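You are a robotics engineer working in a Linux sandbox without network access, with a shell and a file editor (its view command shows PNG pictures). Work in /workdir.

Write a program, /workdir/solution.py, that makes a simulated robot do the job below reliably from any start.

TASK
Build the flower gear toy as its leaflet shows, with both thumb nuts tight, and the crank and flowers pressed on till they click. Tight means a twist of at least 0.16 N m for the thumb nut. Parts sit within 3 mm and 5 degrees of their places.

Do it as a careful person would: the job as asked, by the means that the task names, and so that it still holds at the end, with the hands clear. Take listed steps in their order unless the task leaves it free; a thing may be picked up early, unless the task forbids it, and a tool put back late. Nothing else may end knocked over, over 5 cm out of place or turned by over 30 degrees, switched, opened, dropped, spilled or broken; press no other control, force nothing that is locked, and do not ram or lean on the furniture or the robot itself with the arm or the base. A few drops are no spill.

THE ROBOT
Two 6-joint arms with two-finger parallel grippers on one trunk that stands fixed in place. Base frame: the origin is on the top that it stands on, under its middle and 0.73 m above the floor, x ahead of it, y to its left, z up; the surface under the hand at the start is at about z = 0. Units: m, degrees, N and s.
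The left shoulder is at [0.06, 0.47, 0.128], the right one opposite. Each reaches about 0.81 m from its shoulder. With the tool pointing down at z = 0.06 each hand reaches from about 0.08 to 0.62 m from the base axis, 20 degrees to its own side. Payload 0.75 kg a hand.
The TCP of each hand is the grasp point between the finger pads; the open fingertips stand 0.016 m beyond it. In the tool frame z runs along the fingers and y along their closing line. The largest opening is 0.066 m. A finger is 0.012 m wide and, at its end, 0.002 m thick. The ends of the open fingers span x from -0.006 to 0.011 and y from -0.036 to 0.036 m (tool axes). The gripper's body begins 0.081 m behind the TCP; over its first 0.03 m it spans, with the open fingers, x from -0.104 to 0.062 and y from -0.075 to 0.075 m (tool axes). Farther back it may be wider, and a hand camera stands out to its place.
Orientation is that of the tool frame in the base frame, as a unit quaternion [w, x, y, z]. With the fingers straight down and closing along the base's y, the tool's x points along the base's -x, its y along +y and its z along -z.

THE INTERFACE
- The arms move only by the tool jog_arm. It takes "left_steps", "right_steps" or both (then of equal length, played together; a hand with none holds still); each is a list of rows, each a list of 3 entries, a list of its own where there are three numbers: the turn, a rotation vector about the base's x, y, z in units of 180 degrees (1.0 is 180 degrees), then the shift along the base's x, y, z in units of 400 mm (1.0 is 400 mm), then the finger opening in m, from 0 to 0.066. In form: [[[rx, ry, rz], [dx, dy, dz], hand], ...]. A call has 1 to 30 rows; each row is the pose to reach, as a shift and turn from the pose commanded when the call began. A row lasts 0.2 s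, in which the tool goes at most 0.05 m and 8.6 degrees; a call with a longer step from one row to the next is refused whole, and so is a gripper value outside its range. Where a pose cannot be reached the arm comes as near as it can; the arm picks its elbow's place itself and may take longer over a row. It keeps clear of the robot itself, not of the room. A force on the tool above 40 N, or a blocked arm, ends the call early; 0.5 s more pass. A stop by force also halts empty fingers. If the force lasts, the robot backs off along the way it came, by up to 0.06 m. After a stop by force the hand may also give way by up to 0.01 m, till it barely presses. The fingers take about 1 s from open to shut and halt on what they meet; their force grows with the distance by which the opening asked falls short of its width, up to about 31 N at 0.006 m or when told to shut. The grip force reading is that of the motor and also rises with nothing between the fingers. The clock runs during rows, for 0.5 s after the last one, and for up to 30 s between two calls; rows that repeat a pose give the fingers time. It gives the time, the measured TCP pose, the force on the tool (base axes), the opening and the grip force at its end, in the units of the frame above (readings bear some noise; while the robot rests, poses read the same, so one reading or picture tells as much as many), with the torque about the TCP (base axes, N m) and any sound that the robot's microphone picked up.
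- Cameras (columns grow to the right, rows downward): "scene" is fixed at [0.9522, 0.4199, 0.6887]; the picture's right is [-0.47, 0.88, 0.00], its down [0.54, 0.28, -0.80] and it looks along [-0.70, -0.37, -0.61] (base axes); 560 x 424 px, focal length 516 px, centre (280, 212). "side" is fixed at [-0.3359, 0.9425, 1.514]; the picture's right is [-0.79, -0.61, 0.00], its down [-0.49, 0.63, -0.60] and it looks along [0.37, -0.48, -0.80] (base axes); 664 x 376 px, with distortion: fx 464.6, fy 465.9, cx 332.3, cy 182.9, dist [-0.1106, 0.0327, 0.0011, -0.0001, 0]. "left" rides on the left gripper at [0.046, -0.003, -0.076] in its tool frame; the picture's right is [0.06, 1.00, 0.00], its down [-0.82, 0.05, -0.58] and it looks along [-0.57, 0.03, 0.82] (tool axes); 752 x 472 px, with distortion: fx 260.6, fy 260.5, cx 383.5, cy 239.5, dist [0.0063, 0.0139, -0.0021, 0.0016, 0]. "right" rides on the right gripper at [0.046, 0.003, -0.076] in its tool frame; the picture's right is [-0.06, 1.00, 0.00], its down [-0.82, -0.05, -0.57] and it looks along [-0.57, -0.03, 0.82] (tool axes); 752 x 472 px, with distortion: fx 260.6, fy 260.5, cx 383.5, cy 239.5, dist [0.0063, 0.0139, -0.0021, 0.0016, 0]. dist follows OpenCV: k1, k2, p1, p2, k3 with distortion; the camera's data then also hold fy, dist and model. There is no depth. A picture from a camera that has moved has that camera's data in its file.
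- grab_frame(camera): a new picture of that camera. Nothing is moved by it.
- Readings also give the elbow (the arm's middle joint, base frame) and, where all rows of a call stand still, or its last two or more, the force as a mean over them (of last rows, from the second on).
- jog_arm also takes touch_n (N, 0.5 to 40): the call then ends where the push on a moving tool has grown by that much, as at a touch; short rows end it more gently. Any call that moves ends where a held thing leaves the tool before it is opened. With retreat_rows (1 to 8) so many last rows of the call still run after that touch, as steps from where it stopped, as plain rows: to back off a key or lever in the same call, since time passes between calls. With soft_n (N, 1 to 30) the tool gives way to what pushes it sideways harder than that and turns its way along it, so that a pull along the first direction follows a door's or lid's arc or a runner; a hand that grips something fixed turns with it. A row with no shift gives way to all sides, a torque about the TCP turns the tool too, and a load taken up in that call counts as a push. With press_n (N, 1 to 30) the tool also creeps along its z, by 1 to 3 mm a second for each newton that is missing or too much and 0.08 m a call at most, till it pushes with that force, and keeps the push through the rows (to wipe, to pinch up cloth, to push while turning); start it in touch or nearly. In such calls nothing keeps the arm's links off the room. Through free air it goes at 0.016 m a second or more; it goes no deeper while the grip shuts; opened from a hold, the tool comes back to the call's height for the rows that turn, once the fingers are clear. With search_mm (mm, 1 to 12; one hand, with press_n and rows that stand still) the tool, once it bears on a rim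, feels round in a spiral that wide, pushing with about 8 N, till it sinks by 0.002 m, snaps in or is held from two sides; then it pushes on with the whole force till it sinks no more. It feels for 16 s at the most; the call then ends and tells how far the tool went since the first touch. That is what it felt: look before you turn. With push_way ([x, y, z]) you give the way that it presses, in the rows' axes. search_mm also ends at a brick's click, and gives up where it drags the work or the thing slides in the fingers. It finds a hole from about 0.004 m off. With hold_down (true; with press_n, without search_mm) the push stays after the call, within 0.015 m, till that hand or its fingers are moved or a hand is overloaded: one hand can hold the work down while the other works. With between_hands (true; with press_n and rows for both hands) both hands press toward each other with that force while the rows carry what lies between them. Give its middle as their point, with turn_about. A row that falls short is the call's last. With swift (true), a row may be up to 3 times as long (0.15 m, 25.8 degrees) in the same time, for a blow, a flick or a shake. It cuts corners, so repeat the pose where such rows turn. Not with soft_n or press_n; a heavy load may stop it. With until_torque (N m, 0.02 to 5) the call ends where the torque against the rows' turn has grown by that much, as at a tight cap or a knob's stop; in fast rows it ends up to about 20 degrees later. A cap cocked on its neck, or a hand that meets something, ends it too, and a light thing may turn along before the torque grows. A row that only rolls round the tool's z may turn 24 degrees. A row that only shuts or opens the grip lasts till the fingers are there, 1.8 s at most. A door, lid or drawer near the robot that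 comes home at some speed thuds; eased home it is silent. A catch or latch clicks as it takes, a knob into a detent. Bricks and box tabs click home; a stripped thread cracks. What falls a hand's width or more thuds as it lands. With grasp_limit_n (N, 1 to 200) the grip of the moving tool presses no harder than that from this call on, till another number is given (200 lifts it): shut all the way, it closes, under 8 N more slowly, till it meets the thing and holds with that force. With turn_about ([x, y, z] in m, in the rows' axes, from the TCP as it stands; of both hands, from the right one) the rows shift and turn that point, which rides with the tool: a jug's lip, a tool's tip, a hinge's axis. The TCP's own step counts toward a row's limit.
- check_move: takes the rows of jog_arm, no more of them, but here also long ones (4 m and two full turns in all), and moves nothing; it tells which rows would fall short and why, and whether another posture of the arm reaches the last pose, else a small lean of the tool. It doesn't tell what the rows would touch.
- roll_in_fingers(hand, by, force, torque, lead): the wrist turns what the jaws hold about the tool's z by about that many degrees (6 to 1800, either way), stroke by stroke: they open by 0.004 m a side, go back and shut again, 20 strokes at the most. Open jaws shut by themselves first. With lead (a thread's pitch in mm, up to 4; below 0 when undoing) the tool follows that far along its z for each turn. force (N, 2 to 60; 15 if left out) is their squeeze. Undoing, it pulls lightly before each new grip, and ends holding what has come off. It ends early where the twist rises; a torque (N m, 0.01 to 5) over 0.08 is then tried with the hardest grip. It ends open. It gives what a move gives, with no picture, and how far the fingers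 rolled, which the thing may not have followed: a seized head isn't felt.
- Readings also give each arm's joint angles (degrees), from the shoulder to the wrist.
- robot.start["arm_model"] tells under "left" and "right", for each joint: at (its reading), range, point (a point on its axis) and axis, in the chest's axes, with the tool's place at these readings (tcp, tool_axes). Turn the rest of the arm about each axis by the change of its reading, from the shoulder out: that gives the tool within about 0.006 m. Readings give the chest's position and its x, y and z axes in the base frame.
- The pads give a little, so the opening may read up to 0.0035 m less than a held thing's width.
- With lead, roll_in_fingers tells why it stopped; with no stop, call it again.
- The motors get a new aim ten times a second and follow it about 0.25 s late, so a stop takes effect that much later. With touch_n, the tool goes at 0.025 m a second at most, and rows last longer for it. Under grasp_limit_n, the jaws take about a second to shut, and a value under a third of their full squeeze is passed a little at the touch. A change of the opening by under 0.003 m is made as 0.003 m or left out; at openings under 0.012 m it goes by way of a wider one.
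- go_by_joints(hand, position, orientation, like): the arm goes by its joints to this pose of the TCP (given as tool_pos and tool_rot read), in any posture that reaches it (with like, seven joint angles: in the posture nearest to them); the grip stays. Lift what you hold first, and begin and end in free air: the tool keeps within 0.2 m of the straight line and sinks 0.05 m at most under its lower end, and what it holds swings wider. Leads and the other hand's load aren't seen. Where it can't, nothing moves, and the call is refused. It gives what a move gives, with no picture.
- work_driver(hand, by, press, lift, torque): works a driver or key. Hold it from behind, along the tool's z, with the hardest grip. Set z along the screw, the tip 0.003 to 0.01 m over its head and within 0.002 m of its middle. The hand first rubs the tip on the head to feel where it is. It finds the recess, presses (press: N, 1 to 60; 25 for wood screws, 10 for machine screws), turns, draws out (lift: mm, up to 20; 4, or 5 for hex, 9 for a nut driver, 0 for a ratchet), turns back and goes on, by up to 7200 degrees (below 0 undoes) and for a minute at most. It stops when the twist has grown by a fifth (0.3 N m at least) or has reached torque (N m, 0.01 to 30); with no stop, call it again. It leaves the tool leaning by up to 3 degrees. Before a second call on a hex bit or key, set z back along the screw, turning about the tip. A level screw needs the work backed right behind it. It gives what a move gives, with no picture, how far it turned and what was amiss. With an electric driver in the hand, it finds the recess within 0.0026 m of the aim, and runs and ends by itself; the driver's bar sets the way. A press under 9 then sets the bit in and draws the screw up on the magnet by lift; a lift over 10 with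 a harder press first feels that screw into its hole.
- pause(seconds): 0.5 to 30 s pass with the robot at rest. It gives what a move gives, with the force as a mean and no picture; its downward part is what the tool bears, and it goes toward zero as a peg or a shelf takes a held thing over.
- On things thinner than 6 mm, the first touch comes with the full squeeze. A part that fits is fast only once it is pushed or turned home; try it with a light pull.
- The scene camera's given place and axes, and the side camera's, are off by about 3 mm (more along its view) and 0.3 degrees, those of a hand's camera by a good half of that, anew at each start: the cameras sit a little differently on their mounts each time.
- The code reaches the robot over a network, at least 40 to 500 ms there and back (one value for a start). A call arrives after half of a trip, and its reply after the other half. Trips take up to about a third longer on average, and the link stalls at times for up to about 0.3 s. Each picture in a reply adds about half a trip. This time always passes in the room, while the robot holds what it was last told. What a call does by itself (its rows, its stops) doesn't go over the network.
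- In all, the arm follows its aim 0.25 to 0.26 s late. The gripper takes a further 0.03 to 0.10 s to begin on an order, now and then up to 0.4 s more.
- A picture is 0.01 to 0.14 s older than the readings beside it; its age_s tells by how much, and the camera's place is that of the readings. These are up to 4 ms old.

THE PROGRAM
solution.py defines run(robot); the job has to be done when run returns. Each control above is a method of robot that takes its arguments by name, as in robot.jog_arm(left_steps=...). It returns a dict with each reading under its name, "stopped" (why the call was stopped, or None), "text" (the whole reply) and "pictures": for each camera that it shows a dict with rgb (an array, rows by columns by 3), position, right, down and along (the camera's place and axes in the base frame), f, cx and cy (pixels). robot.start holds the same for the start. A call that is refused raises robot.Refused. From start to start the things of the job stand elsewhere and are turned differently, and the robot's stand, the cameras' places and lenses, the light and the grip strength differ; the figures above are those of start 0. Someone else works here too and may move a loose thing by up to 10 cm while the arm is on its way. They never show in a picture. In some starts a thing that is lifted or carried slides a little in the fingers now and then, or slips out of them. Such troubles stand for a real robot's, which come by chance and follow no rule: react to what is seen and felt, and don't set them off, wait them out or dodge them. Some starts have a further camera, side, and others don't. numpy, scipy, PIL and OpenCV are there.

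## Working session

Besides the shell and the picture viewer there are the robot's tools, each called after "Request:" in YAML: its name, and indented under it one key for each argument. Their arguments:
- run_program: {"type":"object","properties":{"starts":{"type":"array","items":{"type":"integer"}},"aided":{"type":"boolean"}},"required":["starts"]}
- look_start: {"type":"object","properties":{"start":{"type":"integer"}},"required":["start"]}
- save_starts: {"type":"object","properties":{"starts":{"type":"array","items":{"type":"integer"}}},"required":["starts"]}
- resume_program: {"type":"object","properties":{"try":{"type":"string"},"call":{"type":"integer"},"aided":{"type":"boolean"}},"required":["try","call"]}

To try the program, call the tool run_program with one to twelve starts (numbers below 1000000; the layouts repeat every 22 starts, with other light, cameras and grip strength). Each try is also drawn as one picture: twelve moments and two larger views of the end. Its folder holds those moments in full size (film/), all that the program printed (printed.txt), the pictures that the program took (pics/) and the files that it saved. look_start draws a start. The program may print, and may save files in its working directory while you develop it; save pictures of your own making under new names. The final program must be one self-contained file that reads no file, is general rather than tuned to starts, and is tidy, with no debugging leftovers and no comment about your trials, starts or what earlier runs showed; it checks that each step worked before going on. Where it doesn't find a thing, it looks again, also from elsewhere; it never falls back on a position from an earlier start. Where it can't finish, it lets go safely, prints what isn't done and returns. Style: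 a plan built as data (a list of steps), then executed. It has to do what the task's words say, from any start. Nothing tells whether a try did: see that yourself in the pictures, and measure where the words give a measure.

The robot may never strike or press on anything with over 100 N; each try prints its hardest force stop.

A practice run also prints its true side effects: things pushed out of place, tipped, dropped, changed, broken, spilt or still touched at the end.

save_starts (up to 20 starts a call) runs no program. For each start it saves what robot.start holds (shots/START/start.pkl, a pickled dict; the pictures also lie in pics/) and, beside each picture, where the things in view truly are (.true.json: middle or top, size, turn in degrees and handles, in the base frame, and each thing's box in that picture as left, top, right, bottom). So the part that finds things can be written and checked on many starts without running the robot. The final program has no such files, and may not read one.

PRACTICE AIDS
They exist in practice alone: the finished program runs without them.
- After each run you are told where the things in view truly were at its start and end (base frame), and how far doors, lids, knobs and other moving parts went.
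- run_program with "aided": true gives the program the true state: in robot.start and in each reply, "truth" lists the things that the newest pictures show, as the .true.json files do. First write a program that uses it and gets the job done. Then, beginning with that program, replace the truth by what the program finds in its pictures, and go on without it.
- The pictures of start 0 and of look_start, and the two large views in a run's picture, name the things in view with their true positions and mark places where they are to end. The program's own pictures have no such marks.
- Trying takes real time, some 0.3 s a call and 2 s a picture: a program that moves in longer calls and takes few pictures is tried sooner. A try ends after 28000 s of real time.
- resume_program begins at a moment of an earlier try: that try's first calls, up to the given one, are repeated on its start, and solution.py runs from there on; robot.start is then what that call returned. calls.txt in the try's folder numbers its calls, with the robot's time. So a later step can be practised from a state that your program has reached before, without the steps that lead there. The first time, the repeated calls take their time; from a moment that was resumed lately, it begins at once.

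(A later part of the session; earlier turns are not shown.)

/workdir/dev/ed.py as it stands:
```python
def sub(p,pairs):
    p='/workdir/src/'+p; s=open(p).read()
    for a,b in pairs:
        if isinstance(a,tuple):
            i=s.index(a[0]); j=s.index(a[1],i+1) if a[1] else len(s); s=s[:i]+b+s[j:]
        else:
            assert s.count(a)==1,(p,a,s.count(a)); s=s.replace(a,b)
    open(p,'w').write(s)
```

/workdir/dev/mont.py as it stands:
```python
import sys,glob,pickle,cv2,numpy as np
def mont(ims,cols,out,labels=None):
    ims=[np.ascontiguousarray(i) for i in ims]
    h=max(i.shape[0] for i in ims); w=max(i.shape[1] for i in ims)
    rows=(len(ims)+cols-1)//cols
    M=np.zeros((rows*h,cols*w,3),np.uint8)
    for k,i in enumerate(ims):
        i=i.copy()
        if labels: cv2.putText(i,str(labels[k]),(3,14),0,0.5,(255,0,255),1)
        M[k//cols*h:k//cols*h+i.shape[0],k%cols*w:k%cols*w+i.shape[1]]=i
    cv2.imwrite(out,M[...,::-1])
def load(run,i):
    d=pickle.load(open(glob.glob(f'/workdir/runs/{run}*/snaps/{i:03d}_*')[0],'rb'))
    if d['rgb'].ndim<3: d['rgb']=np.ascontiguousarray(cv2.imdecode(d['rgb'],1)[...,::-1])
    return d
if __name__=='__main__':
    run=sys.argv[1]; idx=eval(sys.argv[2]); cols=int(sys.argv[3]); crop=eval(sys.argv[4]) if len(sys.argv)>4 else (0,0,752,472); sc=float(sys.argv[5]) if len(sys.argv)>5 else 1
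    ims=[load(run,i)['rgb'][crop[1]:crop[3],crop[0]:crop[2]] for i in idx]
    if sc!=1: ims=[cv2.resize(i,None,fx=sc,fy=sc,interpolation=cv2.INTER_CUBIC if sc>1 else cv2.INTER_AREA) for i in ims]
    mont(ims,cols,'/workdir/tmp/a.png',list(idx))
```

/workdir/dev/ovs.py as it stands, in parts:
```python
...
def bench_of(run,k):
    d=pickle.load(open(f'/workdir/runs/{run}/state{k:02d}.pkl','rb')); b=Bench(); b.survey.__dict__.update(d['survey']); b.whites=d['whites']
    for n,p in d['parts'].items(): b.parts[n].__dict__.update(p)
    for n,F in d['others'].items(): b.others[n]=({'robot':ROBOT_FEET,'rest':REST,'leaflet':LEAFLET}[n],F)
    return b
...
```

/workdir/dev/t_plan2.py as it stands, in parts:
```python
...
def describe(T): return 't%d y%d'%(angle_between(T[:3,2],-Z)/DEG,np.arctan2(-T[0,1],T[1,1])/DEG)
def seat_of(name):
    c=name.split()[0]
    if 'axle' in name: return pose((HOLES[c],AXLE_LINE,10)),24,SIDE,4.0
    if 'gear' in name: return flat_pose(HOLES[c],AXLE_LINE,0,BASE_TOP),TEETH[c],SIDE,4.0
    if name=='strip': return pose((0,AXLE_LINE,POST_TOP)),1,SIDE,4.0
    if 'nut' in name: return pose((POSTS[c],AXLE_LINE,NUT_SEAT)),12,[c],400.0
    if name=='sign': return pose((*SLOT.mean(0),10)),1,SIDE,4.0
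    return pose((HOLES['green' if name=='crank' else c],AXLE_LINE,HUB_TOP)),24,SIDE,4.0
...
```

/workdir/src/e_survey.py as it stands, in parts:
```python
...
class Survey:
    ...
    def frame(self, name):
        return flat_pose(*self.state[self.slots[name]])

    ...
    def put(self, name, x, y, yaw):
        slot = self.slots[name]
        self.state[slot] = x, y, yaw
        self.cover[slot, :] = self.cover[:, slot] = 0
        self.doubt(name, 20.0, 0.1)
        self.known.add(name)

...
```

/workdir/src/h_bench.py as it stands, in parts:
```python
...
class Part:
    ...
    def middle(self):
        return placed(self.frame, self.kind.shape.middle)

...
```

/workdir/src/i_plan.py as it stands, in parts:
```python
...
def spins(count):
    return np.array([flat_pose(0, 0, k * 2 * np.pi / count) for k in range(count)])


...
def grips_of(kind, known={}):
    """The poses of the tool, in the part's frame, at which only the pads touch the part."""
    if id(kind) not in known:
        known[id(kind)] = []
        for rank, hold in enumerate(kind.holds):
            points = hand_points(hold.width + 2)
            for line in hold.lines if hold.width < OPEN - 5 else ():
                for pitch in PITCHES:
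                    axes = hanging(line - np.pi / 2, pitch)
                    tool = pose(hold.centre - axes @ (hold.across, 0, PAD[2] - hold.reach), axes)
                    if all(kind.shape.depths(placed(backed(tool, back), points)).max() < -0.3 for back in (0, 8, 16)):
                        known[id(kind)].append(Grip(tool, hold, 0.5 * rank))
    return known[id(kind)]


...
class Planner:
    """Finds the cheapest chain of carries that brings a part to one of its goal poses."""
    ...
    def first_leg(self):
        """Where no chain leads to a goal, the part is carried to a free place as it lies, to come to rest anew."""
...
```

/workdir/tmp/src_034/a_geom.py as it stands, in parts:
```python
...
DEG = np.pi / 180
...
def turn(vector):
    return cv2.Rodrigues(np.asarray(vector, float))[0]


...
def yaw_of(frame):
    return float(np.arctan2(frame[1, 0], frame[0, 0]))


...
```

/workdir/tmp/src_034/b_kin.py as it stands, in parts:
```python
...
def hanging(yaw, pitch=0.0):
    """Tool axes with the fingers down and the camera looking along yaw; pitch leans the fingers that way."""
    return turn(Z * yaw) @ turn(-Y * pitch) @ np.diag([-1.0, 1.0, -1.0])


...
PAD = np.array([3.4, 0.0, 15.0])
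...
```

```bash
cd /workdir && cat src/c_things.py src/b_kin.py; tail -60 runs/036_start62/log.txt | cut -c1-200
```

```text
from b_kin import *


# ---------------------------------------------------------------- the things' sizes (mm)

BASE_SIZE, BASE_TOP, AXLE_LINE = (320.0, 116.0), 24.0, 12.0
HOLES = {"green": -94.2, "red": -42.6, "yellow": 6.0, "blue": 51.6, "pink": 94.2}
POSTS = {"left": -140.0, "right": 140.0}
SLOT, SLOT_DEPTH = oblong(60.6, 4.8, (0, -44)), 14.0
BOARD_SIZE, BOARD_TOP = (240.0, 220.0), 17.0
STRIP_SIZE, STRIP_THICK, REST_TOP = (310.0, 30.0), 7.0, 14.0
STRIP_HOLES = [circle(7.75, (u, 0)) for u in HOLES.values()] + [circle(4.5, (u, 0)) for u in POSTS.values()]
TEETH = {"green": 14, "red": 20, "yellow": 12, "blue": 18, "pink": 10}
AXLE_LENGTH, AXLE_STORE = 34.0, [(u, -85.0, 6.0) for u in (-80.0, -40.0, 0.0, 40.0, 80.0)]
PEGS, SIGN_STORE = [(-75, 0), (0, 0), (-75, 75), (0, 75), (70, 75)], (60.0, -75.0, 5.0)
POST_TOP, NUT_SEAT, STUD_TOP, THREAD_PITCH, THREAD_LENGTH = 37.0, 44.4, 54.5, 1.25, 7.6
HUB_TOP, SPIGOT_TOP = 49.6, 58.0
LEAFLET_SIZE, LEAFLET_LEAN = (420.0, 297.0), 26 * DEG


def round_bar(radius, bottom, top, centre=(0, 0), corners=32, start=0.0, **more):
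    return Prism(circle(radius, centre, corners, start), bottom, top, **more)


def block(long, wide, bottom, top, centre=(0, 0)):
    return Prism(oblong(long, wide, centre), bottom, top)


def gear_shape(teeth):
    pitch = 1.5 * teeth
    flank = np.array([[pitch - 4.2, 2.3], [pitch - 0.2, 2.2], [pitch + 2.55, 1.1]])
    tooth = np.r_[flank * [1, -1], flank[::-1]]
    return Shape([round_bar(pitch - 3.7, 0, 10), round_bar(7, 10, 23.2), round_bar(7, 23.2, 25.6, tapers=(1, 0.66)),
                  round_bar(3.2, 25.6, 33), round_bar(3.2, 33, 34, tapers=(1, 0.76))]
                 + [Prism(tooth @ turn(Z * k * 2 * np.pi / teeth)[:2, :2].T, 0, 10) for k in range(teeth)],
                 [(circle(3.2), 0, -1)])


def bulk(*prisms):
    """A plain stand-in for a thing, to keep clear of."""
    return Shape(prisms, step=20)


# A hold: the point between the pads, the width there, the closing lines' angles, how far the fingertips pass the point,
# and the point's place along the tool's x.
Hold = namedtuple("Hold", "centre width lines reach across", defaults=(PAD[0],))
# A kind of part: it looks the same after a turn of 1 / folds about its z. It lies still when tilted about its x by
# one of its rests, and it rights itself when let go at a tilt up to steady (None: it cannot stand).
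Kind = namedtuple("Kind", "shape bulk folds holds rests steady", defaults=((), None))


def gear_kind(teeth):
    tips = 1.5 * teeth + 2.5
    return Kind(gear_shape(teeth), bulk(round_bar(tips, 0, 10, corners=16), round_bar(7, 10, 25, corners=12), round_bar(3.2, 25, 34, corners=8)),
                teeth, [Hold((0, 0, 17.5), 14.0, (0, np.pi / teeth), 5.0), Hold((0, 0, 5), 2 * tips, (0,), 3.5)],
                (np.pi / 2 + np.arctan2(tips - 3.5, 23.5),), 38 * DEG)


GEARS = {colour: gear_kind(teeth) for colour, teeth in TEETH.items()}
FLOWER = Kind(Shape([round_bar(7.4, 0, 9.5), round_bar(9, 9.5, 18.7, corners=6), round_bar(6.5, 18.7, 21.3, tapers=(1, 0.84), white=True)]
                    + [round_bar(6, 9.5, 18.7, centre, 20) for centre in circle(10.8, corners=6)], [(circle(3.4), 0, -1)]),
              bulk(round_bar(7.4, 0, 9.5, corners=12), round_bar(17.6, 9.5, 18.7, corners=6), round_bar(6, 18.7, 22, corners=8)), 6,
              [Hold((0, 0, 14.1), 30.5, (30 * DEG,), 5.0), Hold((0, 0, 14.1), 33.4, (0,), 5.0), Hold((0, 0, 3), 14.8, (0, 30 * DEG), 2.0)],
              (90 * DEG, 180 * DEG), 0.0)
CRANK_PRISMS = [round_bar(7.5, 0, 9), round_bar(9.5, 9, 18), block(21.1, 9.6, 11, 18, (10.55, 0)),
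                round_bar(5.5, 18, 36, (16.4, 0), white=True)]
CRANK = Kind(Shape(CRANK_PRISMS, [(circle(3.4), 0, -1)]), bulk(*CRANK_PRISMS), 1,
             [Hold((16.4, 0, 27), 11.0, np.arange(12) * 30 * DEG, reach) for reach in (4.0, 2.0, 0.5)]
             + [Hold((0, 0, 13.5), 19.0, (90 * DEG, -90 * DEG), 4.0)],
             (90 * DEG, -90 * DEG))
NUT_PRISMS = [round_bar(7, 0, 3), round_bar(14, 3, 13, corners=12, start=15 * DEG)]
NUT = Kind(Shape(NUT_PRISMS, [(circle(4), 0, -1), (circle(4), 13, 1)]), bulk(*NUT_PRISMS), 12,
           [Hold((0, 0, 8), 27.0, (0,), 4.0, 0.5), Hold((0, 0, 6), 27.0, (0,), 2.0, 0.5)], (90 * DEG, 180 * DEG), 0.0)
NUT_FLIP = pose((0, 0, 16), turn(X * np.pi))
AXLE = Kind(Shape([round_bar(3, 0, 0.6, tapers=(0.8, 1)), round_bar(3, 0.6, 33.4), round_bar(3, 33.4, 34, tapers=(1, 0.8))], step=0.7),
            bulk(round_bar(3, 0, 34, corners=8)), 24, [Hold((0, 0, 23), 6.0, (0,), 5.0)])
SIGN = Kind(Shape([block(60, 4, 0, 42)]), bulk(block(60, 4, 0, 42)), 1, [Hold((24.5, 0, 32), 4.0, (90 * DEG, -90 * DEG), 6.0)])
STRIP = Kind(Shape([block(*STRIP_SIZE, 0, STRIP_THICK)], [(hole, STRIP_THICK, 1) for hole in STRIP_HOLES], step=2),
             bulk(block(*STRIP_SIZE, 0, STRIP_THICK)), 1, [Hold((0, 0, 4), 30.0, (90 * DEG, -90 * DEG), reach) for reach in (4.0, 2.0)])

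SCENERY = {
    "base": bulk(block(*BASE_SIZE, 0, BASE_TOP), *[round_bar(radius, BASE_TOP, top, (u, AXLE_LINE), 12) for u in POSTS.values()
                                                   for radius, top in ((8, POST_TOP), (4, STUD_TOP))]),
    "gear board": bulk(block(*BOARD_SIZE, 0, BOARD_TOP)),
    "flower board": bulk(block(*BOARD_SIZE, 0, BOARD_TOP), *[round_bar(2.8, BOARD_TOP, 24, peg, 8) for peg in PEGS]),
    "strip": bulk(block(*STRIP_SIZE, REST_TOP, REST_TOP + STRIP_THICK)),
}
REST = bulk(block(248, 50, 0, 3), *[block(12, 50, 3, REST_TOP, (u, 0)) for u in (-118, 118)])
LEAFLET = bulk(block(LEAFLET_SIZE[0] + 6, 40, -20, LEAFLET_SIZE[1], (0, 17)))
ROBOT_FEET = bulk(round_bar(48, 0, 90, corners=12), round_bar(25, 90, 900, corners=8),
                  *[round_bar(*tier, shoulder_of(hand)[:2], 12, tapers=(1, taper)) for hand in SIDE
                    for *tier, taper in ((122, 0, 60, 1), (122, 60, 98, 0.64), (62, 98, 160, 1))])
from a_geom import *


# ---------------------------------------------------------------- the arms' build

SIDE = {"left": 1, "right": -1}
SHOULDER = np.array([60.0, 470.0, 128.0])
UPPER_ARM, FOREARM, HAND = np.array([60.0, 0.0, 300.0]), 300.0, 199.7
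JOINT_RANGE = np.array([[-170, -98, 12, -165, 14, -168], [170, 67, 165, 165, 121, 168]]) * DEG
USUAL_LOAD = np.array([0.0, 7.0, 4.0, 0.0, 0.0, 0.0])


def shoulder_of(hand):
    return SHOULDER * [1, SIDE[hand], 1]


def forward(hand, joints):
    """The tool's pose at these joint angles, with a point on each joint's axis and the axes."""
    roll = -SIDE[hand] * Z
    place, axes, points, lines = shoulder_of(hand), np.eye(3), [], []
    links = ((roll, 0 * Z), (Y, UPPER_ARM), (Y, FOREARM * Z), (roll, 0 * Z), (Y, 0 * Z), (roll, HAND * Z))
    for angle, (line, link) in zip(joints, links):
        points.append(place)
        lines.append(axes @ line)
        axes = axes @ turn(line * angle)
        place = place + axes @ link
    return pose(place, axes), np.array(points), np.array(lines)


def jacobian(place, points, lines):
    return np.r_[np.cross(lines, place - points).T, lines.T]


def backward(hand, tool):
    """The joint angles for one or many poses of the tool (elbow up, wrist unflipped); NaN out of reach."""
    wrist = tool[..., :3, 3] - HAND * tool[..., :3, 2] - shoulder_of(hand)
    upper, span = length(UPPER_ARM), np.linalg.norm(wrist, axis=-1)
    span = np.where((span > 150) & (span < upper + FOREARM - 1), span, np.nan)
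    kink = np.arctan2(UPPER_ARM[0], UPPER_ARM[2])
    bend = np.arccos((span ** 2 - upper ** 2 - FOREARM ** 2) / (2 * upper * FOREARM))
    lean = np.arccos(wrist[..., 2] / span) - np.arctan2(FOREARM * np.sin(bend), upper + FOREARM * np.cos(bend))
    outward = unit(wrist * [1, 1, 0])
    cos, sin = np.cos(lean + bend)[..., None], np.sin(lean + bend)[..., None]
    rest = np.stack([cos * outward - sin * Z, outward[..., [1, 0, 2]] * [-1, 1, 0], sin * outward + cos * Z], -2) @ tool[..., :3, :3]
    sense = -SIDE[hand]
    return np.stack([sense * np.arctan2(wrist[..., 1], wrist[..., 0]), lean - kink, bend + kink,
                     sense * np.arctan2(rest[..., 1, 2], rest[..., 0, 2]), np.arccos(np.clip(rest[..., 2, 2], -1, 1)),
                     sense * np.arctan2(rest[..., 2, 1], -rest[..., 2, 0])], -1)


def margins(joints):
    """How far each joint is from the nearer end of its range."""
    return np.minimum(joints - JOINT_RANGE[0], JOINT_RANGE[1] - joints)


def in_range(joints):
    return bool((margins(joints) > 0).all())


def gravity_load(tool, points, lines):
    """The torque of the arm's weight on each joint, in N m."""
    masses = ((0.6 * points[2] + 0.4 * points[1], 0.8, 1), (0.5 * (points[2] + points[4]), 0.8, 2),
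              (0.55 * points[4] + 0.45 * tool[:3, 3], 1.0, 5))
    return sum(0.0098 * mass * (np.cross(centre - points, -Z) * lines).sum(1) * (np.arange(6) <= last)
               for centre, mass, last in masses)


def hanging(yaw, pitch=0.0):
    """Tool axes with the fingers down and the camera looking along yaw; pitch leans the fingers that way."""
    return turn(Z * yaw) @ turn(-Y * pitch) @ np.diag([-1.0, 1.0, -1.0])


# Sections of a finger in the tool's axes: z, x from and to, y from and to (beyond half the opening).
FINGER = np.array([[15.0, -1.6, 8.4, 0.0, 0.9], [-30.0, -18.0, 18.0, 4.5, 21.0], [-50.0, -25.5, 29.5, 6.0, 27.0],
                   [-72.0, -25.5, 29.5, 6.0, 27.0]])
PAD = np.array([3.4, 0.0, 15.0])
FINGER_EDGES = np.array([[[8.35, 0.85, 15.0], [15.25, 16.53, -20.0]], [[-14.35, 3.51, -20.0], [-1.59, -0.06, 15.0]],
                         [[-0.5, 0.0, 14.9], [6.5, 0.0, 14.9]]])
CAMERA_SEAT = {"left": pose((46.2, -2.5, -77.3), turn(np.array([-28.05, -26.4, 83.62]) * DEG)),
               "right": pose((46.5, 3.0, -77.3), turn(np.array([-26.81, -28.51, 90.25]) * DEG))}


def on_fingers(points, width):
    """Points of one finger, for both fingers at this opening."""
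    return [(points + Y * width / 2) * [1, side, 1] for side in (1, -1)]


def finger_hulls(width):
    rings = [np.array([[x, y, z] for x in (x0, x1) for y in (y0, y1)]) for z, x0, x1, y0, y1 in FINGER]
    return [hull for low, high in zip(rings, rings[1:]) for hull in on_fingers(np.r_[low, high], width)]


def finger_edges(width):
    shares = np.linspace(0.05, 0.95, 14)[:, None]
    points = np.concatenate([start + shares * (end - start) for start, end in FINGER_EDGES])
    ways = np.repeat(unit(FINGER_EDGES[:, 1] - FINGER_EDGES[:, 0]), len(shares), 0)
    return np.concatenate(on_fingers(points, width)), np.r_[-ways, ways * [1, -1, 1]]


def skin(start, end, spacing):
    """Points over the faces of a tapering box between two sections (z, x from, x to, y from, y to)."""
    start, end = np.array(start, float), np.array(end, float)
    rings = [start + share * (end - start) for share in np.linspace(0, 1, int(abs(end[0] - start[0]) / spacing) + 2)]
    return np.concatenate([lifted(np.r_[outline, along_outline(outline, spacing)[0]], z) for z, x0, x1, y0, y1 in rings
                           for outline in [oblong(x1 - x0, y1 - y0, ((x0 + x1) / 2, (y0 + y1) / 2))]])


FINGER_SKIN = np.concatenate([skin(a, b, spacing) for a, b, spacing in zip(FINGER, FINGER[1:], (3.5, 7, 11))])
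BODY_SKIN = np.concatenate([skin((near, *box), (far, *box), 16) for near, far, box in (
    (-70, -105, (-30, 34, -81, 81)), (-67, -115, (34, 65, -27, 27)), (-87, -153, (-109, -30, -35, 35)),
    (-105, -235, (-42, 42, -46, 46)))])


def hand_points(width):
    return np.concatenate(on_fingers(FINGER_SKIN, width) + [BODY_SKIN])
  look 77 {'base': True, 'gear b': True} 3.7
  seated 0.88 [-1.1  -1.14  1.27 -0.22 -0.28  0.01]
STEP 12 fit_nut ['right'] call 246 t 437.6 real 626 cpu 30
TROUBLE fit_nut ('right',) call 246 the right nut cannot be grasped 
  look 78 {'base': True, 'flower': True, 'gear b': True} 3.0
  look 79 {'base': True, 'flower': True} 1.5
  look 80 {'base': True, 'flower': True} 3.3
  look 81 {'base': True, 'flower': True, 'gear b': True} 12.9
  look 82 {'base': True, 'flower': True} 4.7
  look 83 {'base': True, 'flower': True} 2.9
  look 84 {'base': True, 'flower': True} 7.7
  look 85 {'base': True, 'flower': True} 10.7
TROUBLE fit_nut ('right',) call 265 the right nut cannot be grasped 
  look 86 {'base': True, 'flower': True, 'gear b': True} 1.5
  look 87 {'base': True, 'flower': True} 1.5
  look 88 {'base': True, 'flower': True} 2.7
  look 89 {'base': True, 'flower': True, 'gear b': True} 10.7
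  look 90 {'base': True, 'flower': True} 5.1
  look 91 {'base': True, 'flower': True} 2.8
  look 92 {'base': True, 'flower': True} 10.8
  look 93 {'base': True, 'flower': True} 7.4
TROUBLE fit_nut ('right',) call 283 the right nut cannot be grasped 
  look 94 {'base': True, 'flower': True, 'gear b': True} 0.4
  look 95 {'base': True, 'flower': True} 0.5
  look 96 {'base': True, 'flower': True} 1.8
  look 97 {'base': True, 'flower': True, 'gear b': True} 15.0
  look 98 {'base': True, 'flower': True} 6.9
  look 99 {'base': True, 'flower': True} 1.2
  look 100 {'base': True, 'flower': True} 7.4
  look 101 {'base': True, 'flower': True} 5.5
TROUBLE fit_nut ('right',) call 301 the right nut cannot be grasped 
  look 102 {'base': True, 'flower': True, 'gear b': True} 0.9
  look 103 {'base': True, 'flower': True} 0.7
  look 104 {'base': True, 'flower': True} 0.5
  look 105 {'base': True, 'flower': True, 'gear b': True} 13.9
  look 106 {'base': True, 'flower': True} 7.8
  look 107 {'base': True, 'flower': True} 0.7
  look 108 {'base': True, 'flower': True} 9.0
  look 109 {'base': True, 'flower': True} 6.2
TROUBLE fit_nut ('right',) call 319 the right nut cannot be grasped 
  look 110 {'base': True, 'flower': True, 'gear b': True} 1.0
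  look 111 {'base': True, 'flower': True} 0.9
  look 112 {'base': True, 'flower': True} 1.8
  look 113 {'base': True, 'flower': True, 'gear b': True} 10.5
  look 114 {'base': True, 'flower': True} 7.2
  look 115 {'base': True, 'flower': True} 2.2
  look 116 {'base': True, 'flower': True} 3.6
  look 117 {'base': True, 'flower': True} 5.8
TROUBLE fit_nut ('right',) call 337 the right nut cannot be grasped 
  look 118 {'base': True, 'flower': True, 'gear b': True} 1.8
  look 119 {'flower': True} 0.8
  look 120 {'base': True, 'flower': True} 1.6
  look 121 {'base': True, 'flower': True, 'gear b': True} 10.7
  look 122 {'base': True, 'flower': True} 7.6
  look 123 {'base': True, 'flower': True} 3.0
  look 124 {'base': True, 'flower': True} 9.8
  look 125 {'base': True, 'flower': True} 5.6
TROUBLE fit_nut ('right',) call 355 the right nut cannot be grasped 
GAVE UP
END call 358 real 834 cpu 66 MB 209
```

```bash
cd /workdir && cat src/j_crew.py; cat dev/tail.py; cat dev/t_plan2.py
```

```text
from i_plan import *
from contextlib import suppress


# ---------------------------------------------------------------- both hands: looking over the table

# Places (x, y on the hand's own side, z), yaws and pitches of the tool.
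SETTLING_LOOKS = [((290, 60, 190), 0, 0), ((270, 20, 130), -50, 10), ((280, 60, 110), 30, -10), ((240, 120, 120), -100, 0)]
OVERVIEW = [((360, 150, 190), 0, 15), ((280, 200, 190), 0, 0), ((170, 130, 190), 0, 0), ((170, 330, 190), 0, 0),
            ((280, 330, 190), 0, 0), ((370, 330, 190), 0, 0), ((300, 450, 190), 0, 0)]
FIXTURE_REGIONS = {"base": (285, 0), "strip": (397, 0), "gear board": (310, 300), "flower board": (310, -345)}
SURE, PLAUSIBLE = 0.48, 0.33
LOOSE = np.r_[10.0, 10.0, 10.0, 0.5, 0.5, 0.5]


class Scouts:
    def __init__(self, robot):
        self.robot, self.bench = robot, Bench()
        self.survey, self.parts = self.bench.survey, self.bench.parts
        self.hands = {side: Hand(robot, side, self.bench) for side in SIDE}
        self.busy, self.faults = "left", (Trouble, robot.Refused, ValueError, cv2.error)

    def use(self, side):
        """This side's hand, with the other one out of its way."""
        for other in self.hands.values():
            if other.hand != side:
                self.park(other)
        self.busy = side
        return self.hands[side]

    def park(self, hand):
        if length(twist_between(hand.tool, parked(hand.hand))[:3]) > 30:
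            hand.travel(parked(hand.hand))

    def seek_fixture(self, view, name, near, span, yaws):
        """Seeks a fixture in a picture. Where the find does not fit, all stays as it was."""
        kept = self.survey.state.copy(), self.survey.cover.copy(), set(self.survey.known)
        fixture = FIXTURES[name]
        self.survey.put(name, *oblong_in(view, fixture.size, fixture.top, fixture.colour, near, span, yaws))
        view.fits = self.survey.locate(view, sorted(self.survey.known), self.bench.covered(view))
        log("found", name, view.fits.get(name), self.survey.state[self.survey.slots[name]])  #dbg
        if not view.fits.get(name):
            self.survey.state, self.survey.cover, self.survey.known = kept

    def look_from(self, hand, place, yaw, pitch):
        """One picture of the table from above. Fixtures that are not yet known, or have been moved, are sought in it."""
        side = SIDE[hand.hand]
        hand.travel(pose(np.multiply(place, (1, side, 1)), hanging(side * yaw * DEG, pitch * DEG)), OPEN)
        view = hand.look()
        for name, near in FIXTURE_REGIONS.items():
            known = name in self.survey.known
            frame = self.survey.frame(name) if known else flat_pose(*near, -90 * DEG)
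            shown = view.shows(placed(frame, FIXTURES[name].points)).mean()
            wanted = not view.fits.get(name) and (known or not self.bench.seen_parts())
            if wanted and shown > (0.4 if name in ("base", "strip") else 0.7) and abs(view.eye[1] - frame[1, 3]) < 160:
                span, swing = (110, 30) if known else (70, 14)
                self.seek_fixture(view, name, frame[:2, 3], span, yaw_of(frame) + np.arange(-swing, swing + 1, 2) * DEG)
        view.pin = self.survey.pinned(view.pose)
        white = table_white(view, self.survey)
        if white is not None:
            self.bench.whites[hand.hand].append(white)
        return view

    def look_round(self, side):
        """Pictures of one side of the table; of the base alone if the hand holds something."""
        hand = self.use(side)
        return [self.look_from(hand, *station) for station in SETTLING_LOOKS[:1] + ([] if hand.held else OVERVIEW)]

    def survey_table(self):
        """Finds the arms' errors, the fixtures, the leaflet and every part."""
        for hand in self.hands.values():
            hand.reset_aim()
        views = []
        for side in SIDE:
            hand = self.use(side)
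            hand.travel(pose((290, 60 * SIDE[side], 110), hanging(0)))
            for opening in (20.0, OPEN):
                hand.squeeze(opening)
                self.survey.seat_camera(Arm.look(hand))
            views += [self.look_from(hand, *station) for station in SETTLING_LOOKS + OVERVIEW]
        if set(FIXTURES) - self.survey.known:
            raise Trouble("not found: " + ", ".join(set(FIXTURES) - self.survey.known))
        for view in views:
            local, anchor = view.pin
            view.pose = self.survey.frame(anchor) @ local if anchor else local
        for colour, place in zip(HOLES, AXLE_STORE):
            self.parts[f"{colour} axle"].put(pose(place), "gear board")
        self.parts["sign"].put(pose(SIGN_STORE), "flower board")
        self.parts["strip"].put(pose(REST_TOP * Z), "strip")
        self.bench.others["rest"] = (REST, self.survey.frame("strip"))
        self.bench.others["leaflet"] = (LEAFLET, find_leaflet(views, self.bench.solids()[:3] + [(STRIP.bulk, self.parts["strip"].frame)]))
        self.find_parts(views)
        nuts = [self.parts[f"{side} nut"] for side in POSTS]
        if all(nut.local is not None for nut in nuts) and nuts[0].middle[1] < nuts[1].middle[1]:
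            for nut, frame in zip(nuts, (nuts[1].frame, nuts[0].frame)):
                nut.leave(frame)

    def close_views(self, spot, count=3, yaws=np.arange(0, 360, 20) * DEG):
        """Pictures of a spot from nearby, from sides as far apart as the arm and the room allow."""
        side = "left" if spot[1] > 0 else "right"
        hand, tools = self.use(self.busy if abs(spot[1]) < 100 else side), []
        for yaw in yaws:
            eye = spot + 150 * (np.cos(30 * DEG) * Z - np.sin(30 * DEG) * heading(yaw))
            axes = hanging(yaw, 15 * DEG)
            tools.append(pose(eye - axes @ CAMERA_SEAT[hand.hand][:3, 3], axes))
        costs = ease(hand.hand, self.survey.offsets(hand.hand), np.array(tools), 0)
        costs[[clearance(placed(tool, hand_points(OPEN)), self.bench.solids()) < 12 for tool in tools]] = np.inf
        chosen = []
        while len(chosen) < count and np.isfinite(costs.min()):
            chosen.append(np.argmin(costs))
            costs = costs + 8 * np.maximum(1 - np.abs(wrapped(yaws - yaws[chosen[-1]])) / (110 * DEG), 0)
        views = []
        for index in sorted(chosen, key=lambda k: hand.joints_for(tools[k])[5]):
            with suppress(Trouble):
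                hand.travel(tools[index], OPEN)
                views.append(hand.look())
        return views

    def inspect(self, part, guesses, spreads=LOOSE, *details):
        """The part's pose by close pictures, starting from each of these guesses, and how well they agree with it."""
        self.look_from(self.hands[self.busy], *SETTLING_LOOKS[0])
        views, screens = self.close_views(part.middle, 2, *details), self.bench.near(part.middle, 50, part)
        starts = [best_spin(part.kind, part.frame @ guess, views, screens) for guess in guesses]
        return best_fit(part.kind.shape, [refine(part.kind.shape, start, views, 5, screens, belief(start, start, spreads))
                                          for start in starts], views, screens)

    def missing(self, tint):
        return [part for part in self.parts.values() if part.tint == tint and part.local is None]

    def find_at(self, parts, views, spot):
        """Puts down the one of these parts that lies at a spot, if one does. Closer pictures are added to the views."""
        worth, part, frame = self.bench.identify(parts, views, spot)
        if worth < SURE:
            views += self.close_views(spot)
            worth, part, frame = self.bench.identify(parts, views, spot)
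        if worth < SURE:
            worth, part, frame = self.bench.identify(parts, views, spot, thorough=True)
        log("spot", spot, "%.2f" % worth, part and part.name, frame is not None and (placed(frame, part.kind.shape.middle), round(angle_between(frame[:3, 2], Z) / DEG)))  #dbg
        if worth > PLAUSIBLE:
            part.leave(frame)

    def find_parts(self, views):
        """Seeks every coloured part whose place is not known."""
        for tint in TINTS:
            tried = [placed(self.survey.frame("base"), (u, AXLE_LINE, 30)) for u in POSTS.values() if self.parts["strip"].anchor != "base"]
            while self.missing(tint) and len(tried) < 8:
                leaflet, stand = self.bench.others["leaflet"]
                spots = [spot for spot in coloured_spots(views, self.bench.masks(views, tint), (70, 570), (-610, 610))
                         if all(length((spot - other)[:2]) > 20 for other in tried)
                         and not (leaflet.depths(placed(inverse(stand), spot - np.outer((-6, 25, 60, 100), X))) > 0).any()]
                if not spots:
                    break
                tried.append(spots[0])
                self.find_at(self.missing(tint), views, spots[0])

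    def find_strip(self, views):
        """Seeks the strip where it has fallen: at any yaw, on the table or on something."""
        part, screens = self.parts["strip"], self.bench.solids()
        starts = [flat_pose(x, y, yaw + half, top - STRIP_THICK) for view in views[:2] for top in (7.0, 21.0, 45.0)
                  for x, y, yaw in [oblong_in(view, STRIP_SIZE, top, PALE, FIXTURE_REGIONS["base"], 170, np.arange(0, 180, 3) * DEG)]
                  for half in (0, np.pi)]
        frame, agrees = best_fit(STRIP.shape, [refine(STRIP.shape, start, views[:4], 14, screens) for start in starts], views[:4], screens)
        log("strip", "%.2f" % agrees, frame[:3, 3], yaw_of(frame) / DEG, angle_between(frame[:3, 2], Z) / DEG)  #dbg
        if agrees > SURE:
            part.leave(frame)

    def find(self, part):
        """Seeks a part that is not where it was, on the whole table."""
        views = []
        for side in sorted(SIDE, key=lambda side: side != self.busy):
            views += self.look_round(side)
            self.find_parts(views)
            if part.kind is STRIP:
                self.find_strip(views[-1 - len(OVERVIEW):])
            if part.local is not None:
                return
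        raise Trouble(f"the {part.name} was not found")
import os,pickle,time,traceback,sys,resource
np.set_printoptions(precision=2,suppress=True,linewidth=200)
def log(*a): print(*a,file=LOG,flush=True)
def show(t): return t*[1,1,1,1/DEG,1/DEG,1/DEG]
def describe(T): return 'tilt%d yaw%d'%(angle_between(T[:3,2],-Z)/DEG,np.arctan2(-T[0,1],T[1,1])/DEG)
class Rec:
    def __init__(s,r): s.r=r; s.start=r.start; s.Refused=r.Refused; s.n=0; s.last={k:v for k,v in r.start.items() if k!='pictures'}; s.log=[]; os.makedirs('snaps',exist_ok=True); s.calls=0; s.tag=''
    def grab_frame(s,camera):
        r=s.r.grab_frame(camera=camera); s.calls+=1
        d=dict(r['pictures'][camera]); d.update(cam=camera,read=s.last,truth=r.get('truth'),tag=s.tag); d['rgb']=cv2.imencode('.jpg',d['rgb'][...,::-1],[1,97,cv2.IMWRITE_JPEG_SAMPLING_FACTOR,cv2.IMWRITE_JPEG_SAMPLING_FACTOR_444])[1]
        pickle.dump(d,open(f'snaps/{s.n:03d}_{camera}.pkl','wb')); s.n+=1
        return r
    def __getattr__(s,name):
        f=getattr(s.r,name)
        def g(**kw):
            r=f(**kw); s.calls+=1
            s.last={k:v for k,v in r.items() if k not in('pictures','truth')}
            s.log.append((s.calls,name,kw,s.last))
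            extra=[l for l in r['text'].split('\n') if not l.startswith(('t:','left_','right_','chest','left joints','right joints'))]
            if extra: log('   >>',s.calls,name,' | '.join(extra)[:300])
            return r
        return g
def state_of(crew):
    b=crew.bench
    return dict(survey=b.survey.__dict__,parts={n:{k:v for k,v in p.__dict__.items() if k not in('survey','kind')} for n,p in b.parts.items()},whites=b.whites,others={k:v[1] for k,v in b.others.items()},
        hands={h:dict(aim=a.aim,grip=a.grip,seats=a.seats,joints=a.joints) for h,a in crew.hands.items()},calls=crew.robot.calls)
def restore(crew,d):
    b=crew.bench; b.survey.__dict__.update(d['survey']); b.whites=d['whites']
    for n,p in d['parts'].items(): b.parts[n].__dict__.update(p)
    for k,F in d['others'].items(): b.others[k]=({'robot':ROBOT_FEET,'rest':REST,'leaflet':LEAFLET}[k],F)
    for h,a in d['hands'].items(): crew.hands[h].__dict__.update(a)
    crew.robot.calls=d['calls']
def run(robot):
    global LOG
    LOG=open('log.txt','w'); robot=Rec(robot); crew=Crew(robot); first=0; t0=time.time()
    if 'resume' in OPTS:
        r,*k=OPTS['resume'].split(':'); first=int(k[-1]); restore(crew,pickle.load(open(f'/workdir/runs/{r}/state{int(k[0]):02d}.pkl','rb')))
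    try:
        for k,(name,*args) in enumerate(PLAN):
            if k<first or k in eval(OPTS.get('skip','()')): continue
            pickle.dump(state_of(crew),open(f'state{k:02d}.pkl','wb'))
            if k>=int(OPTS.get('stop',99)): break
            log('STEP',k,name,args,'call',robot.calls,'t',robot.last['t'],'real %.0f cpu %.0f'%(time.time()-t0,time.process_time()))
            if not crew.do(name,*args): print('GAVE UP at',k,name,args); log('GAVE UP'); pickle.dump(state_of(crew),open('state99.pkl','wb')); break
        pickle.dump(state_of(crew),open(f'state{len(PLAN):02d}.pkl','wb'))
        if 'stop' not in OPTS: crew.withdraw()
        log('END call',robot.calls,'real %.0f cpu %.0f'%(time.time()-t0,time.process_time()),'MB',resource.getrusage(0).ru_maxrss//1000)
    except Exception as e:
        pickle.dump(state_of(crew),open('state99.pkl','wb')); log('call',robot.calls)
        log(traceback.format_exc()); print('FAILED at step',k,name,args,repr(e))
    pickle.dump(robot.log,open('log.pkl','wb'))
from ovs import *
import i_plan,k_job,h_bench,time,glob
i_plan.log=lambda *a:0
def describe(T): return 't%d y%d'%(angle_between(T[:3,2],-Z)/DEG,np.arctan2(-T[0,1],T[1,1])/DEG)
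def seat_of(name):
    c=name.split()[0]
    if 'axle' in name: return pose((HOLES[c],AXLE_LINE,10)),24,SIDE,4.0
    if 'gear' in name: return flat_pose(HOLES[c],AXLE_LINE,0,BASE_TOP),TEETH[c],SIDE,4.0
    if name=='strip': return pose((0,AXLE_LINE,POST_TOP)),1,SIDE,4.0
    if 'nut' in name: return pose((POSTS[c],AXLE_LINE,NUT_SEAT)),12,[c],400.0
    if name=='sign': return pose((*SLOT.mean(0),10)),1,SIDE,4.0
    return pose((HOLES['green' if name=='crank' else c],AXLE_LINE,HUB_TOP)),24,SIDE,4.0
ORDER=[f'{c} axle' for c in HOLES]+[f'{c} gear' for c in("red","blue","green","yellow","pink")]+['strip','right nut','left nut']+[f'{c} flower' for c in("blue","red","yellow","pink")]+['crank','sign']
rng=np.random.default_rng(0)
for run in sys.argv[2:]:
    b=bench_of(run,1); out=[]
    for name in ORDER:
        p=b.parts[name]; F,n,fit,lean=seat_of(name)
        if p.local is None: out.append(name+' MISSING'); continue
        F0=p.frame; res=[]
        for k in range(int(sys.argv[1]) if not p.slim else 1):
            p.leave(nudged(F0,rng.normal(size=6)*[.7,.7,.5,DEG,DEG,DEG]*(k>0)))
            pl=Planner(b,p,b.survey.frame('base')@F@spins(n),fit,lean); costs=[]
            i_plan.log=lambda *a:costs.append(a[0].split()[1]+'/%d'%a[1])
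            leg=pl.first_leg()
            res.append('NONE' if leg is None else ('shift ' if pl.goals.shape[0]!=n else '')+costs[-1])
        if any(r[0] in'Ns' or float(r.split('/')[0])>19 for r in res): out.append(f'{name} {p.middle.round()} {res}')
        p.put(F,'base')
        if name=='strip': b.survey.known.discard('strip')
    print(run,int(run.split('start')[1])%22,out,flush=True)
```

```bash
cd /workdir/dev && cat ovs.py t_ov.py | head -80; cat > t_62.py <<'E'
from ovs import *
b=bench_of('036_start62',12)
for n,p in b.parts.items():
    if p.local is not None and p.anchor!='base': print(n,p.middle.round(1),'axis',p.frame[:3,2].round(2),p.anchor)
for n in b.survey.known: print(n,b.survey.frame(n)[:3,3].round(1),yaw_of(b.survey.frame(n))/DEG)
d=pickle.load(open('/workdir/runs/036_start62/snaps/082_right.pkl','rb'))
for t in d['truth']: print(t)
E
python3 t_62.py; ls /workdir/runs/036_start62/snaps | sed -n '76,90p' | tr '\n' ' '
```

```text
"""python3 ovs.py RUN STATE snap[,snap] [crop] [scale]: overlays known parts and fixtures"""
import sys,pickle; sys.path.insert(0,'/workdir/src')
from k_job import *
from mont import load,mont
np.set_printoptions(precision=2,suppress=True,linewidth=200)
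def bench_of(run,k):
    d=pickle.load(open(f'/workdir/runs/{run}/state{k:02d}.pkl','rb')); b=Bench(); b.survey.__dict__.update(d['survey']); b.whites=d['whites']
    for n,p in d['parts'].items(): b.parts[n].__dict__.update(p)
    for n,F in d['others'].items(): b.others[n]=({'robot':ROBOT_FEET,'rest':REST,'leaflet':LEAFLET}[n],F)
    return b
def view_of(b,run,i):
    d=load(run,i); S=b.survey; q=read_joints(d['read'],d['cam'])
    v=View(d['cam'],d,q,d['read'][d['cam']+'_width']*1000); S.advance(v); S.hide_fingers(v); v.fits=S.locate(v,sorted(S.known)); return v
def draw(v,things,crop,sc):
    im=cv2.resize(v.rgb[crop[1]:crop[3],crop[0]:crop[2]],None,fx=sc,fy=sc,interpolation=cv2.INTER_CUBIC)
    for shape,F in things:
        p=placed(F,shape.edges(placed(inverse(F),v.eye))[0]); p=p[v.ahead(p)[:,2]>10]
        for q in v.pixels(p):
            if np.abs(q).max()<3000: cv2.circle(im,tuple(np.round((q-crop[:2]+0.5)*sc-0.5).astype(int)),0,(0,255,0),-1)
    return im
if __name__=='__main__':
    run=sys.argv[1]; b=bench_of(run,int(sys.argv[2])); crop=eval(sys.argv[4]) if len(sys.argv)>4 else (0,0,752,472); sc=float(sys.argv[5]) if len(sys.argv)>5 else 1.5
    ims=[]
    for i in eval('['+sys.argv[3]+']'):
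        v=view_of(b,run,i); print(i,v.fits); ims.append(draw(v,[(p.kind.shape,p.frame) for p in b.seen_parts()],crop,sc))
    mont(ims,2 if len(ims)>1 else 1,'/workdir/tmp/a.png')
"""python3 t_ov.py RUN STATE "idx" crop scale cols : overlays base edges + parts after replaying looks"""
from ovs import *
run=sys.argv[1]; b=bench_of(run,int(sys.argv[2])); idx=eval(sys.argv[3]); crop=eval(sys.argv[4]); sc=float(sys.argv[5]); ims=[]
for i in idx:
    b.survey.doubt('base',1.5,0.5*DEG); v=view_of(b,run,i); d=load(run,i)
    print(i,v.fits,b.survey.state[b.survey.slots['base']]*[1,1,1/DEG],[(t['name'],t['centre'],t.get('yaw'),t.get('tilt')) for t in d['truth'] if any(k in t['name'] for k in sys.argv[7:])])
    ims.append(draw(v,[(SCENERY['base'],b.survey.frame('base')),(Shape([block(*BASE_SIZE,0,BASE_TOP)],step=2),b.survey.frame('base'))]+[(p.kind.shape,p.frame) for p in b.seen_parts() if p.anchor=='base'],crop,sc))
mont(ims,int(sys.argv[6]),'/workdir/tmp/a.png',list(idx))
red flower [ 185.1 -389.8   16.1] axis [-1.    0.05 -0.  ] flower board
yellow flower [ 327.  -270.3   27.3] axis [-0.02 -0.02  1.  ] flower board
blue flower [ 278.8 -370.2   27.3] axis [-0.02  0.    1.  ] flower board
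pink flower [ 356.6 -217.3   17. ] axis [-0.07  1.   -0.  ] flower board
left nut [ 241.5 -220.9   12.8] axis [ 0.01  1.   -0.02] flower board
right nut [ 184.  -360.1   13.3] axis [-0.99  0.16  0.  ] flower board
crank [ 412.3 -289.7   25.7] axis [-0.35 -0.94 -0.02] flower board
sign [ 234.8 -414.3   26. ] axis [0. 0. 1.] flower board
gear board [313.8 292.6   0. ] -89.939217669418
base [279.4  -7.9   0. ] -91.48308336730183
flower board [ 310.  -354.6    0. ] -90.17815668618435
{'name': 'gear toy base', 'centre': [0.275, -0.011, 0.027], 'size': [0.32, 0.116, 0.054], 'yaw': -92.0, 'tilt': 0, 'foot_top_z': [0.0, 0.055]}
{'name': 'green hub gear', 'centre': [0.289, 0.083, 0.041], 'size': [0.047, 0.047, 0.034], 'yaw': -156.0, 'tilt': 0, 'foot_top_z': [0.024, 0.058]}
{'name': 'red hub gear', 'centre': [0.288, 0.031, 0.041], 'size': [0.065, 0.065, 0.034], 'yaw': 89.0, 'tilt': 0, 'foot_top_z': [0.024, 0.058]}
{'name': 'yellow hub gear', 'centre': [0.286, -0.018, 0.041], 'size': [0.041, 0.041, 0.034], 'yaw': 13.0, 'tilt': 0, 'foot_top_z': [0.024, 0.058]}
{'name': 'blue hub gear', 'centre': [0.285, -0.063, 0.041], 'size': [0.059, 0.059, 0.034], 'yaw': -32.0, 'tilt': 0, 'foot_top_z': [0.024, 0.058]}
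{'name': 'pink hub gear', 'centre': [0.284, -0.106, 0.041], 'size': [0.035, 0.034, 0.034], 'yaw': -37.0, 'tilt': 0, 'foot_top_z': [0.024, 0.058]}
{'name': 'bridge strip', 'centre': [0.286, -0.012, 0.041], 'size': [0.31, 0.03, 0.007], 'yaw': -92.0, 'tilt': 0, 'foot_top_z': [0.038, 0.045]}
{'name': 'gift sign', 'centre': [0.23, -0.417, 0.026], 'size': [0.06, 0.004, 0.042], 'yaw': -90.0, 'tilt': 0, 'foot_top_z': [0.005, 0.047]}
{'name': 'green crank', 'centre': [0.408, -0.293, 0.025], 'size': [0.032, 0.019, 0.036], 'yaw': -22.0, 'tilt': 90, 'foot_top_z': [0.012, 0.038]}
{'name': 'red flower', 'centre': [0.18, -0.392, 0.016], 'size': [0.033, 0.033, 0.022], 'yaw': -93.0, 'tilt': 90, 'foot_top_z': [-0.004, 0.036]}
{'name': 'yellow flower', 'centre': [0.323, -0.273, 0.028], 'size': [0.033, 0.033, 0.022], 'yaw': 93.0, 'tilt': 0, 'foot_top_z': [0.017, 0.039]}
{'name': 'blue flower', 'centre': [0.274, -0.373, 0.028], 'size': [0.033, 0.033, 0.022], 'yaw': 30.0, 'tilt': 0, 'foot_top_z': [0.017, 0.039]}
{'name': 'pink flower', 'centre': [0.352, -0.219, 0.017], 'size': [0.033, 0.033, 0.022], 'yaw': -176.0, 'tilt': 90, 'foot_top_z': [-0.005, 0.038]}
{'name': 'thumb nut', 'centre': [0.237, -0.223, 0.013], 'size': [0.028, 0.028, 0.013], 'yaw': 0.0, 'tilt': 90, 'foot_top_z': [-0.005, 0.031]}
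{'name': 'thumb nut', 'centre': [0.179, -0.362, 0.013], 'size': [0.028, 0.028, 0.013], 'yaw': 81.0, 'tilt': 90, 'foot_top_z': [-0.005, 0.031]}
{'name': 'gear board', 'centre': [0.31, 0.29, 0.009], 'size': [0.24, 0.22, 0.017], 'yaw': -90.0, 'tilt': 0, 'foot_top_z': [0.0, 0.017]}
075_right.pkl 076_right.pkl 077_right.pkl 078_right.pkl 079_right.pkl 080_right.pkl 081_right.pkl 082_right.pkl 083_right.pkl 084_right.pkl 085_right.pkl 086_right.pkl 087_right.pkl 088_right.pkl 089_right.pkl 
```

```bash
cd /workdir/dev && python3 mont.py 036_start62 "[80,81]" 2 "(0,0,752,472)" 1.0
```

```text
(no output)
```

View /workdir/tmp/a.png

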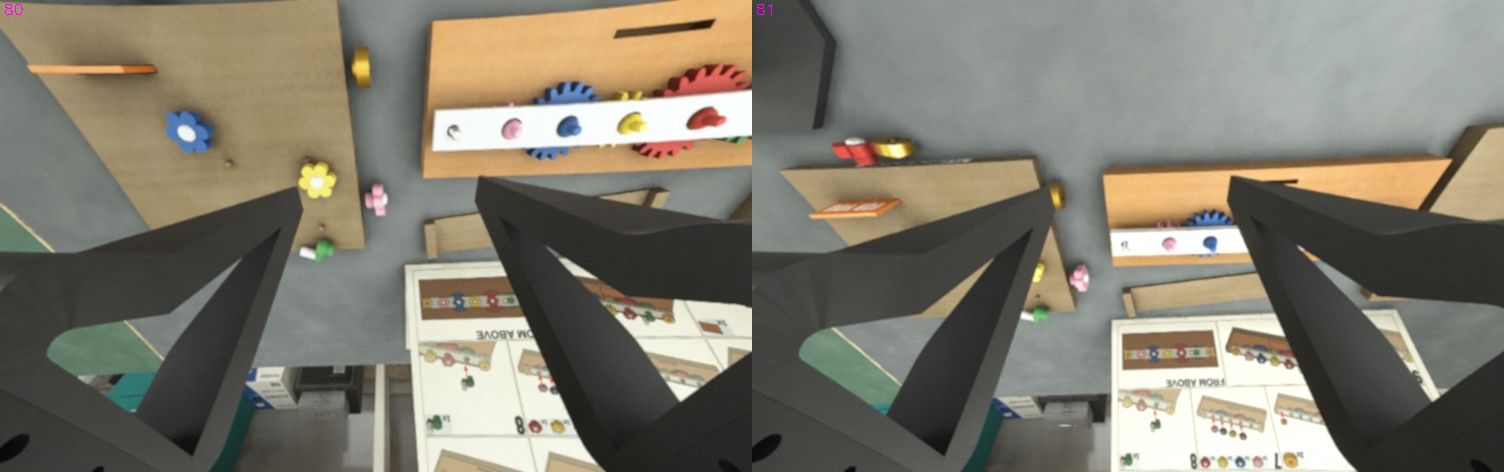

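```bash
cd /workdir/dev && python3 - <<'E'
from ed import sub
sub('c_things.py',[('''# and the point's place along the tool's x.
Hold = namedtuple("Hold", "centre width lines reach across", defaults=(PAD[0],))''','''# the point's place along the tool's x, and a turn of the closing lines about the part's x.
Hold = namedtuple("Hold", "centre width lines reach across rise", defaults=(PAD[0], 0.0))'''),
('''Hold((0, 0, 6), 27.0, (0,), 2.0, 0.5)], (90 * DEG, 180 * DEG), 0.0)''','''Hold((0, 0, 6), 27.0, (0,), 2.0, 0.5),
            Hold((0, 0, 6.5), 13.0, (90 * DEG, -90 * DEG), -1.0, rise=90 * DEG)], (90 * DEG, 180 * DEG), 0.0)''')])
sub('i_plan.py',[("axes = hanging(line - np.pi / 2, pitch)","axes = turn(X * hold.rise) @ hanging(line - np.pi / 2, pitch)")])
E
cat > t_62.py <<'E'
from ovs import *
import i_plan,time
from t_plan2 import seat_of,describe
i_plan.log=print
b=bench_of('036_start62',12)
for name in ['right nut','left nut','blue flower','red flower','yellow flower','pink flower','crank','sign']:
    p=b.parts[name]; F,n,fit,lean=seat_of(name); t=time.time()
    leg=Planner(b,p,b.survey.frame('base')@F@spins(n),fit,lean).first_leg()
    print(name,leg and (leg.hand,leg.grip.hold.width,describe(leg.start@leg.grip.tool),leg.end[:3,3],describe(leg.end@leg.grip.tool),leg.opening,leg.last),time.time()-t)
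    p.put(F,'base')
E
python3 t_62.py
```

```text
  plan 20.0 3 legs, checks 334
right nut ('right', 13.0, 't2 y80', array([ 285.63, -308.25,   30.52]), 't9 y59', (19.0, 21.0), False) 4.5639967918396
  plan 16.8 3 legs, checks 99
left nut ('right', 27.0, 't4 y89', array([ 150.  , -196.5 ,   13.52]), 't0 y90', (40.0, 35.0), False) 1.5668928623199463
  plan 4.1 1 legs, checks 2
blue flower ('right', 30.5, 't1 y29', array([290.02, -59.8 ,  49.6 ]), 't0 y13', (43.5, 38.5), True) 0.2925114631652832
  plan 19.0 3 legs, checks 16
red flower ('right', 33.4, 't18 y-3', array([ 289.22, -325.32,   32.35]), 't9 y-30', (46.4, 41.4), False) 0.32269954681396484
  plan 4.2 1 legs, checks 3
yellow flower ('right', 30.5, 't1 y32', array([291.2 , -14.21,  49.6 ]), 't0 y28', (43.5, 38.5), True) 0.027424335479736328
  plan 15.9 2 legs, checks 53
pink flower ('right', 33.4, 't44 y-85', array([ 280., -320.,   17.]), 't50 y134', (46.4, 41.4), False) 0.8767015933990479
  plan 18.5 1 legs, checks 34
crank ('right', 11.0, 't52 y69', array([293.79,  85.96,  49.6 ]), 't40 y-166', (24.0, 19.0), True) 2.032003879547119
  plan 5.8 1 legs, checks 2
sign ('right', 4.0, 't0 y89', array([235.37,  -6.76,  10.  ]), 't0 y88', (17.0, 12.0), True) 0.03596854209899902
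```

```bash
cd /workdir && python3 dev/build.py resume=036_start62:12 && python3 -c "
import pickle;print(pickle.load(open('runs/036_start62/state12.pkl','rb'))['calls'])"
```

```text
2223 lines
246
```

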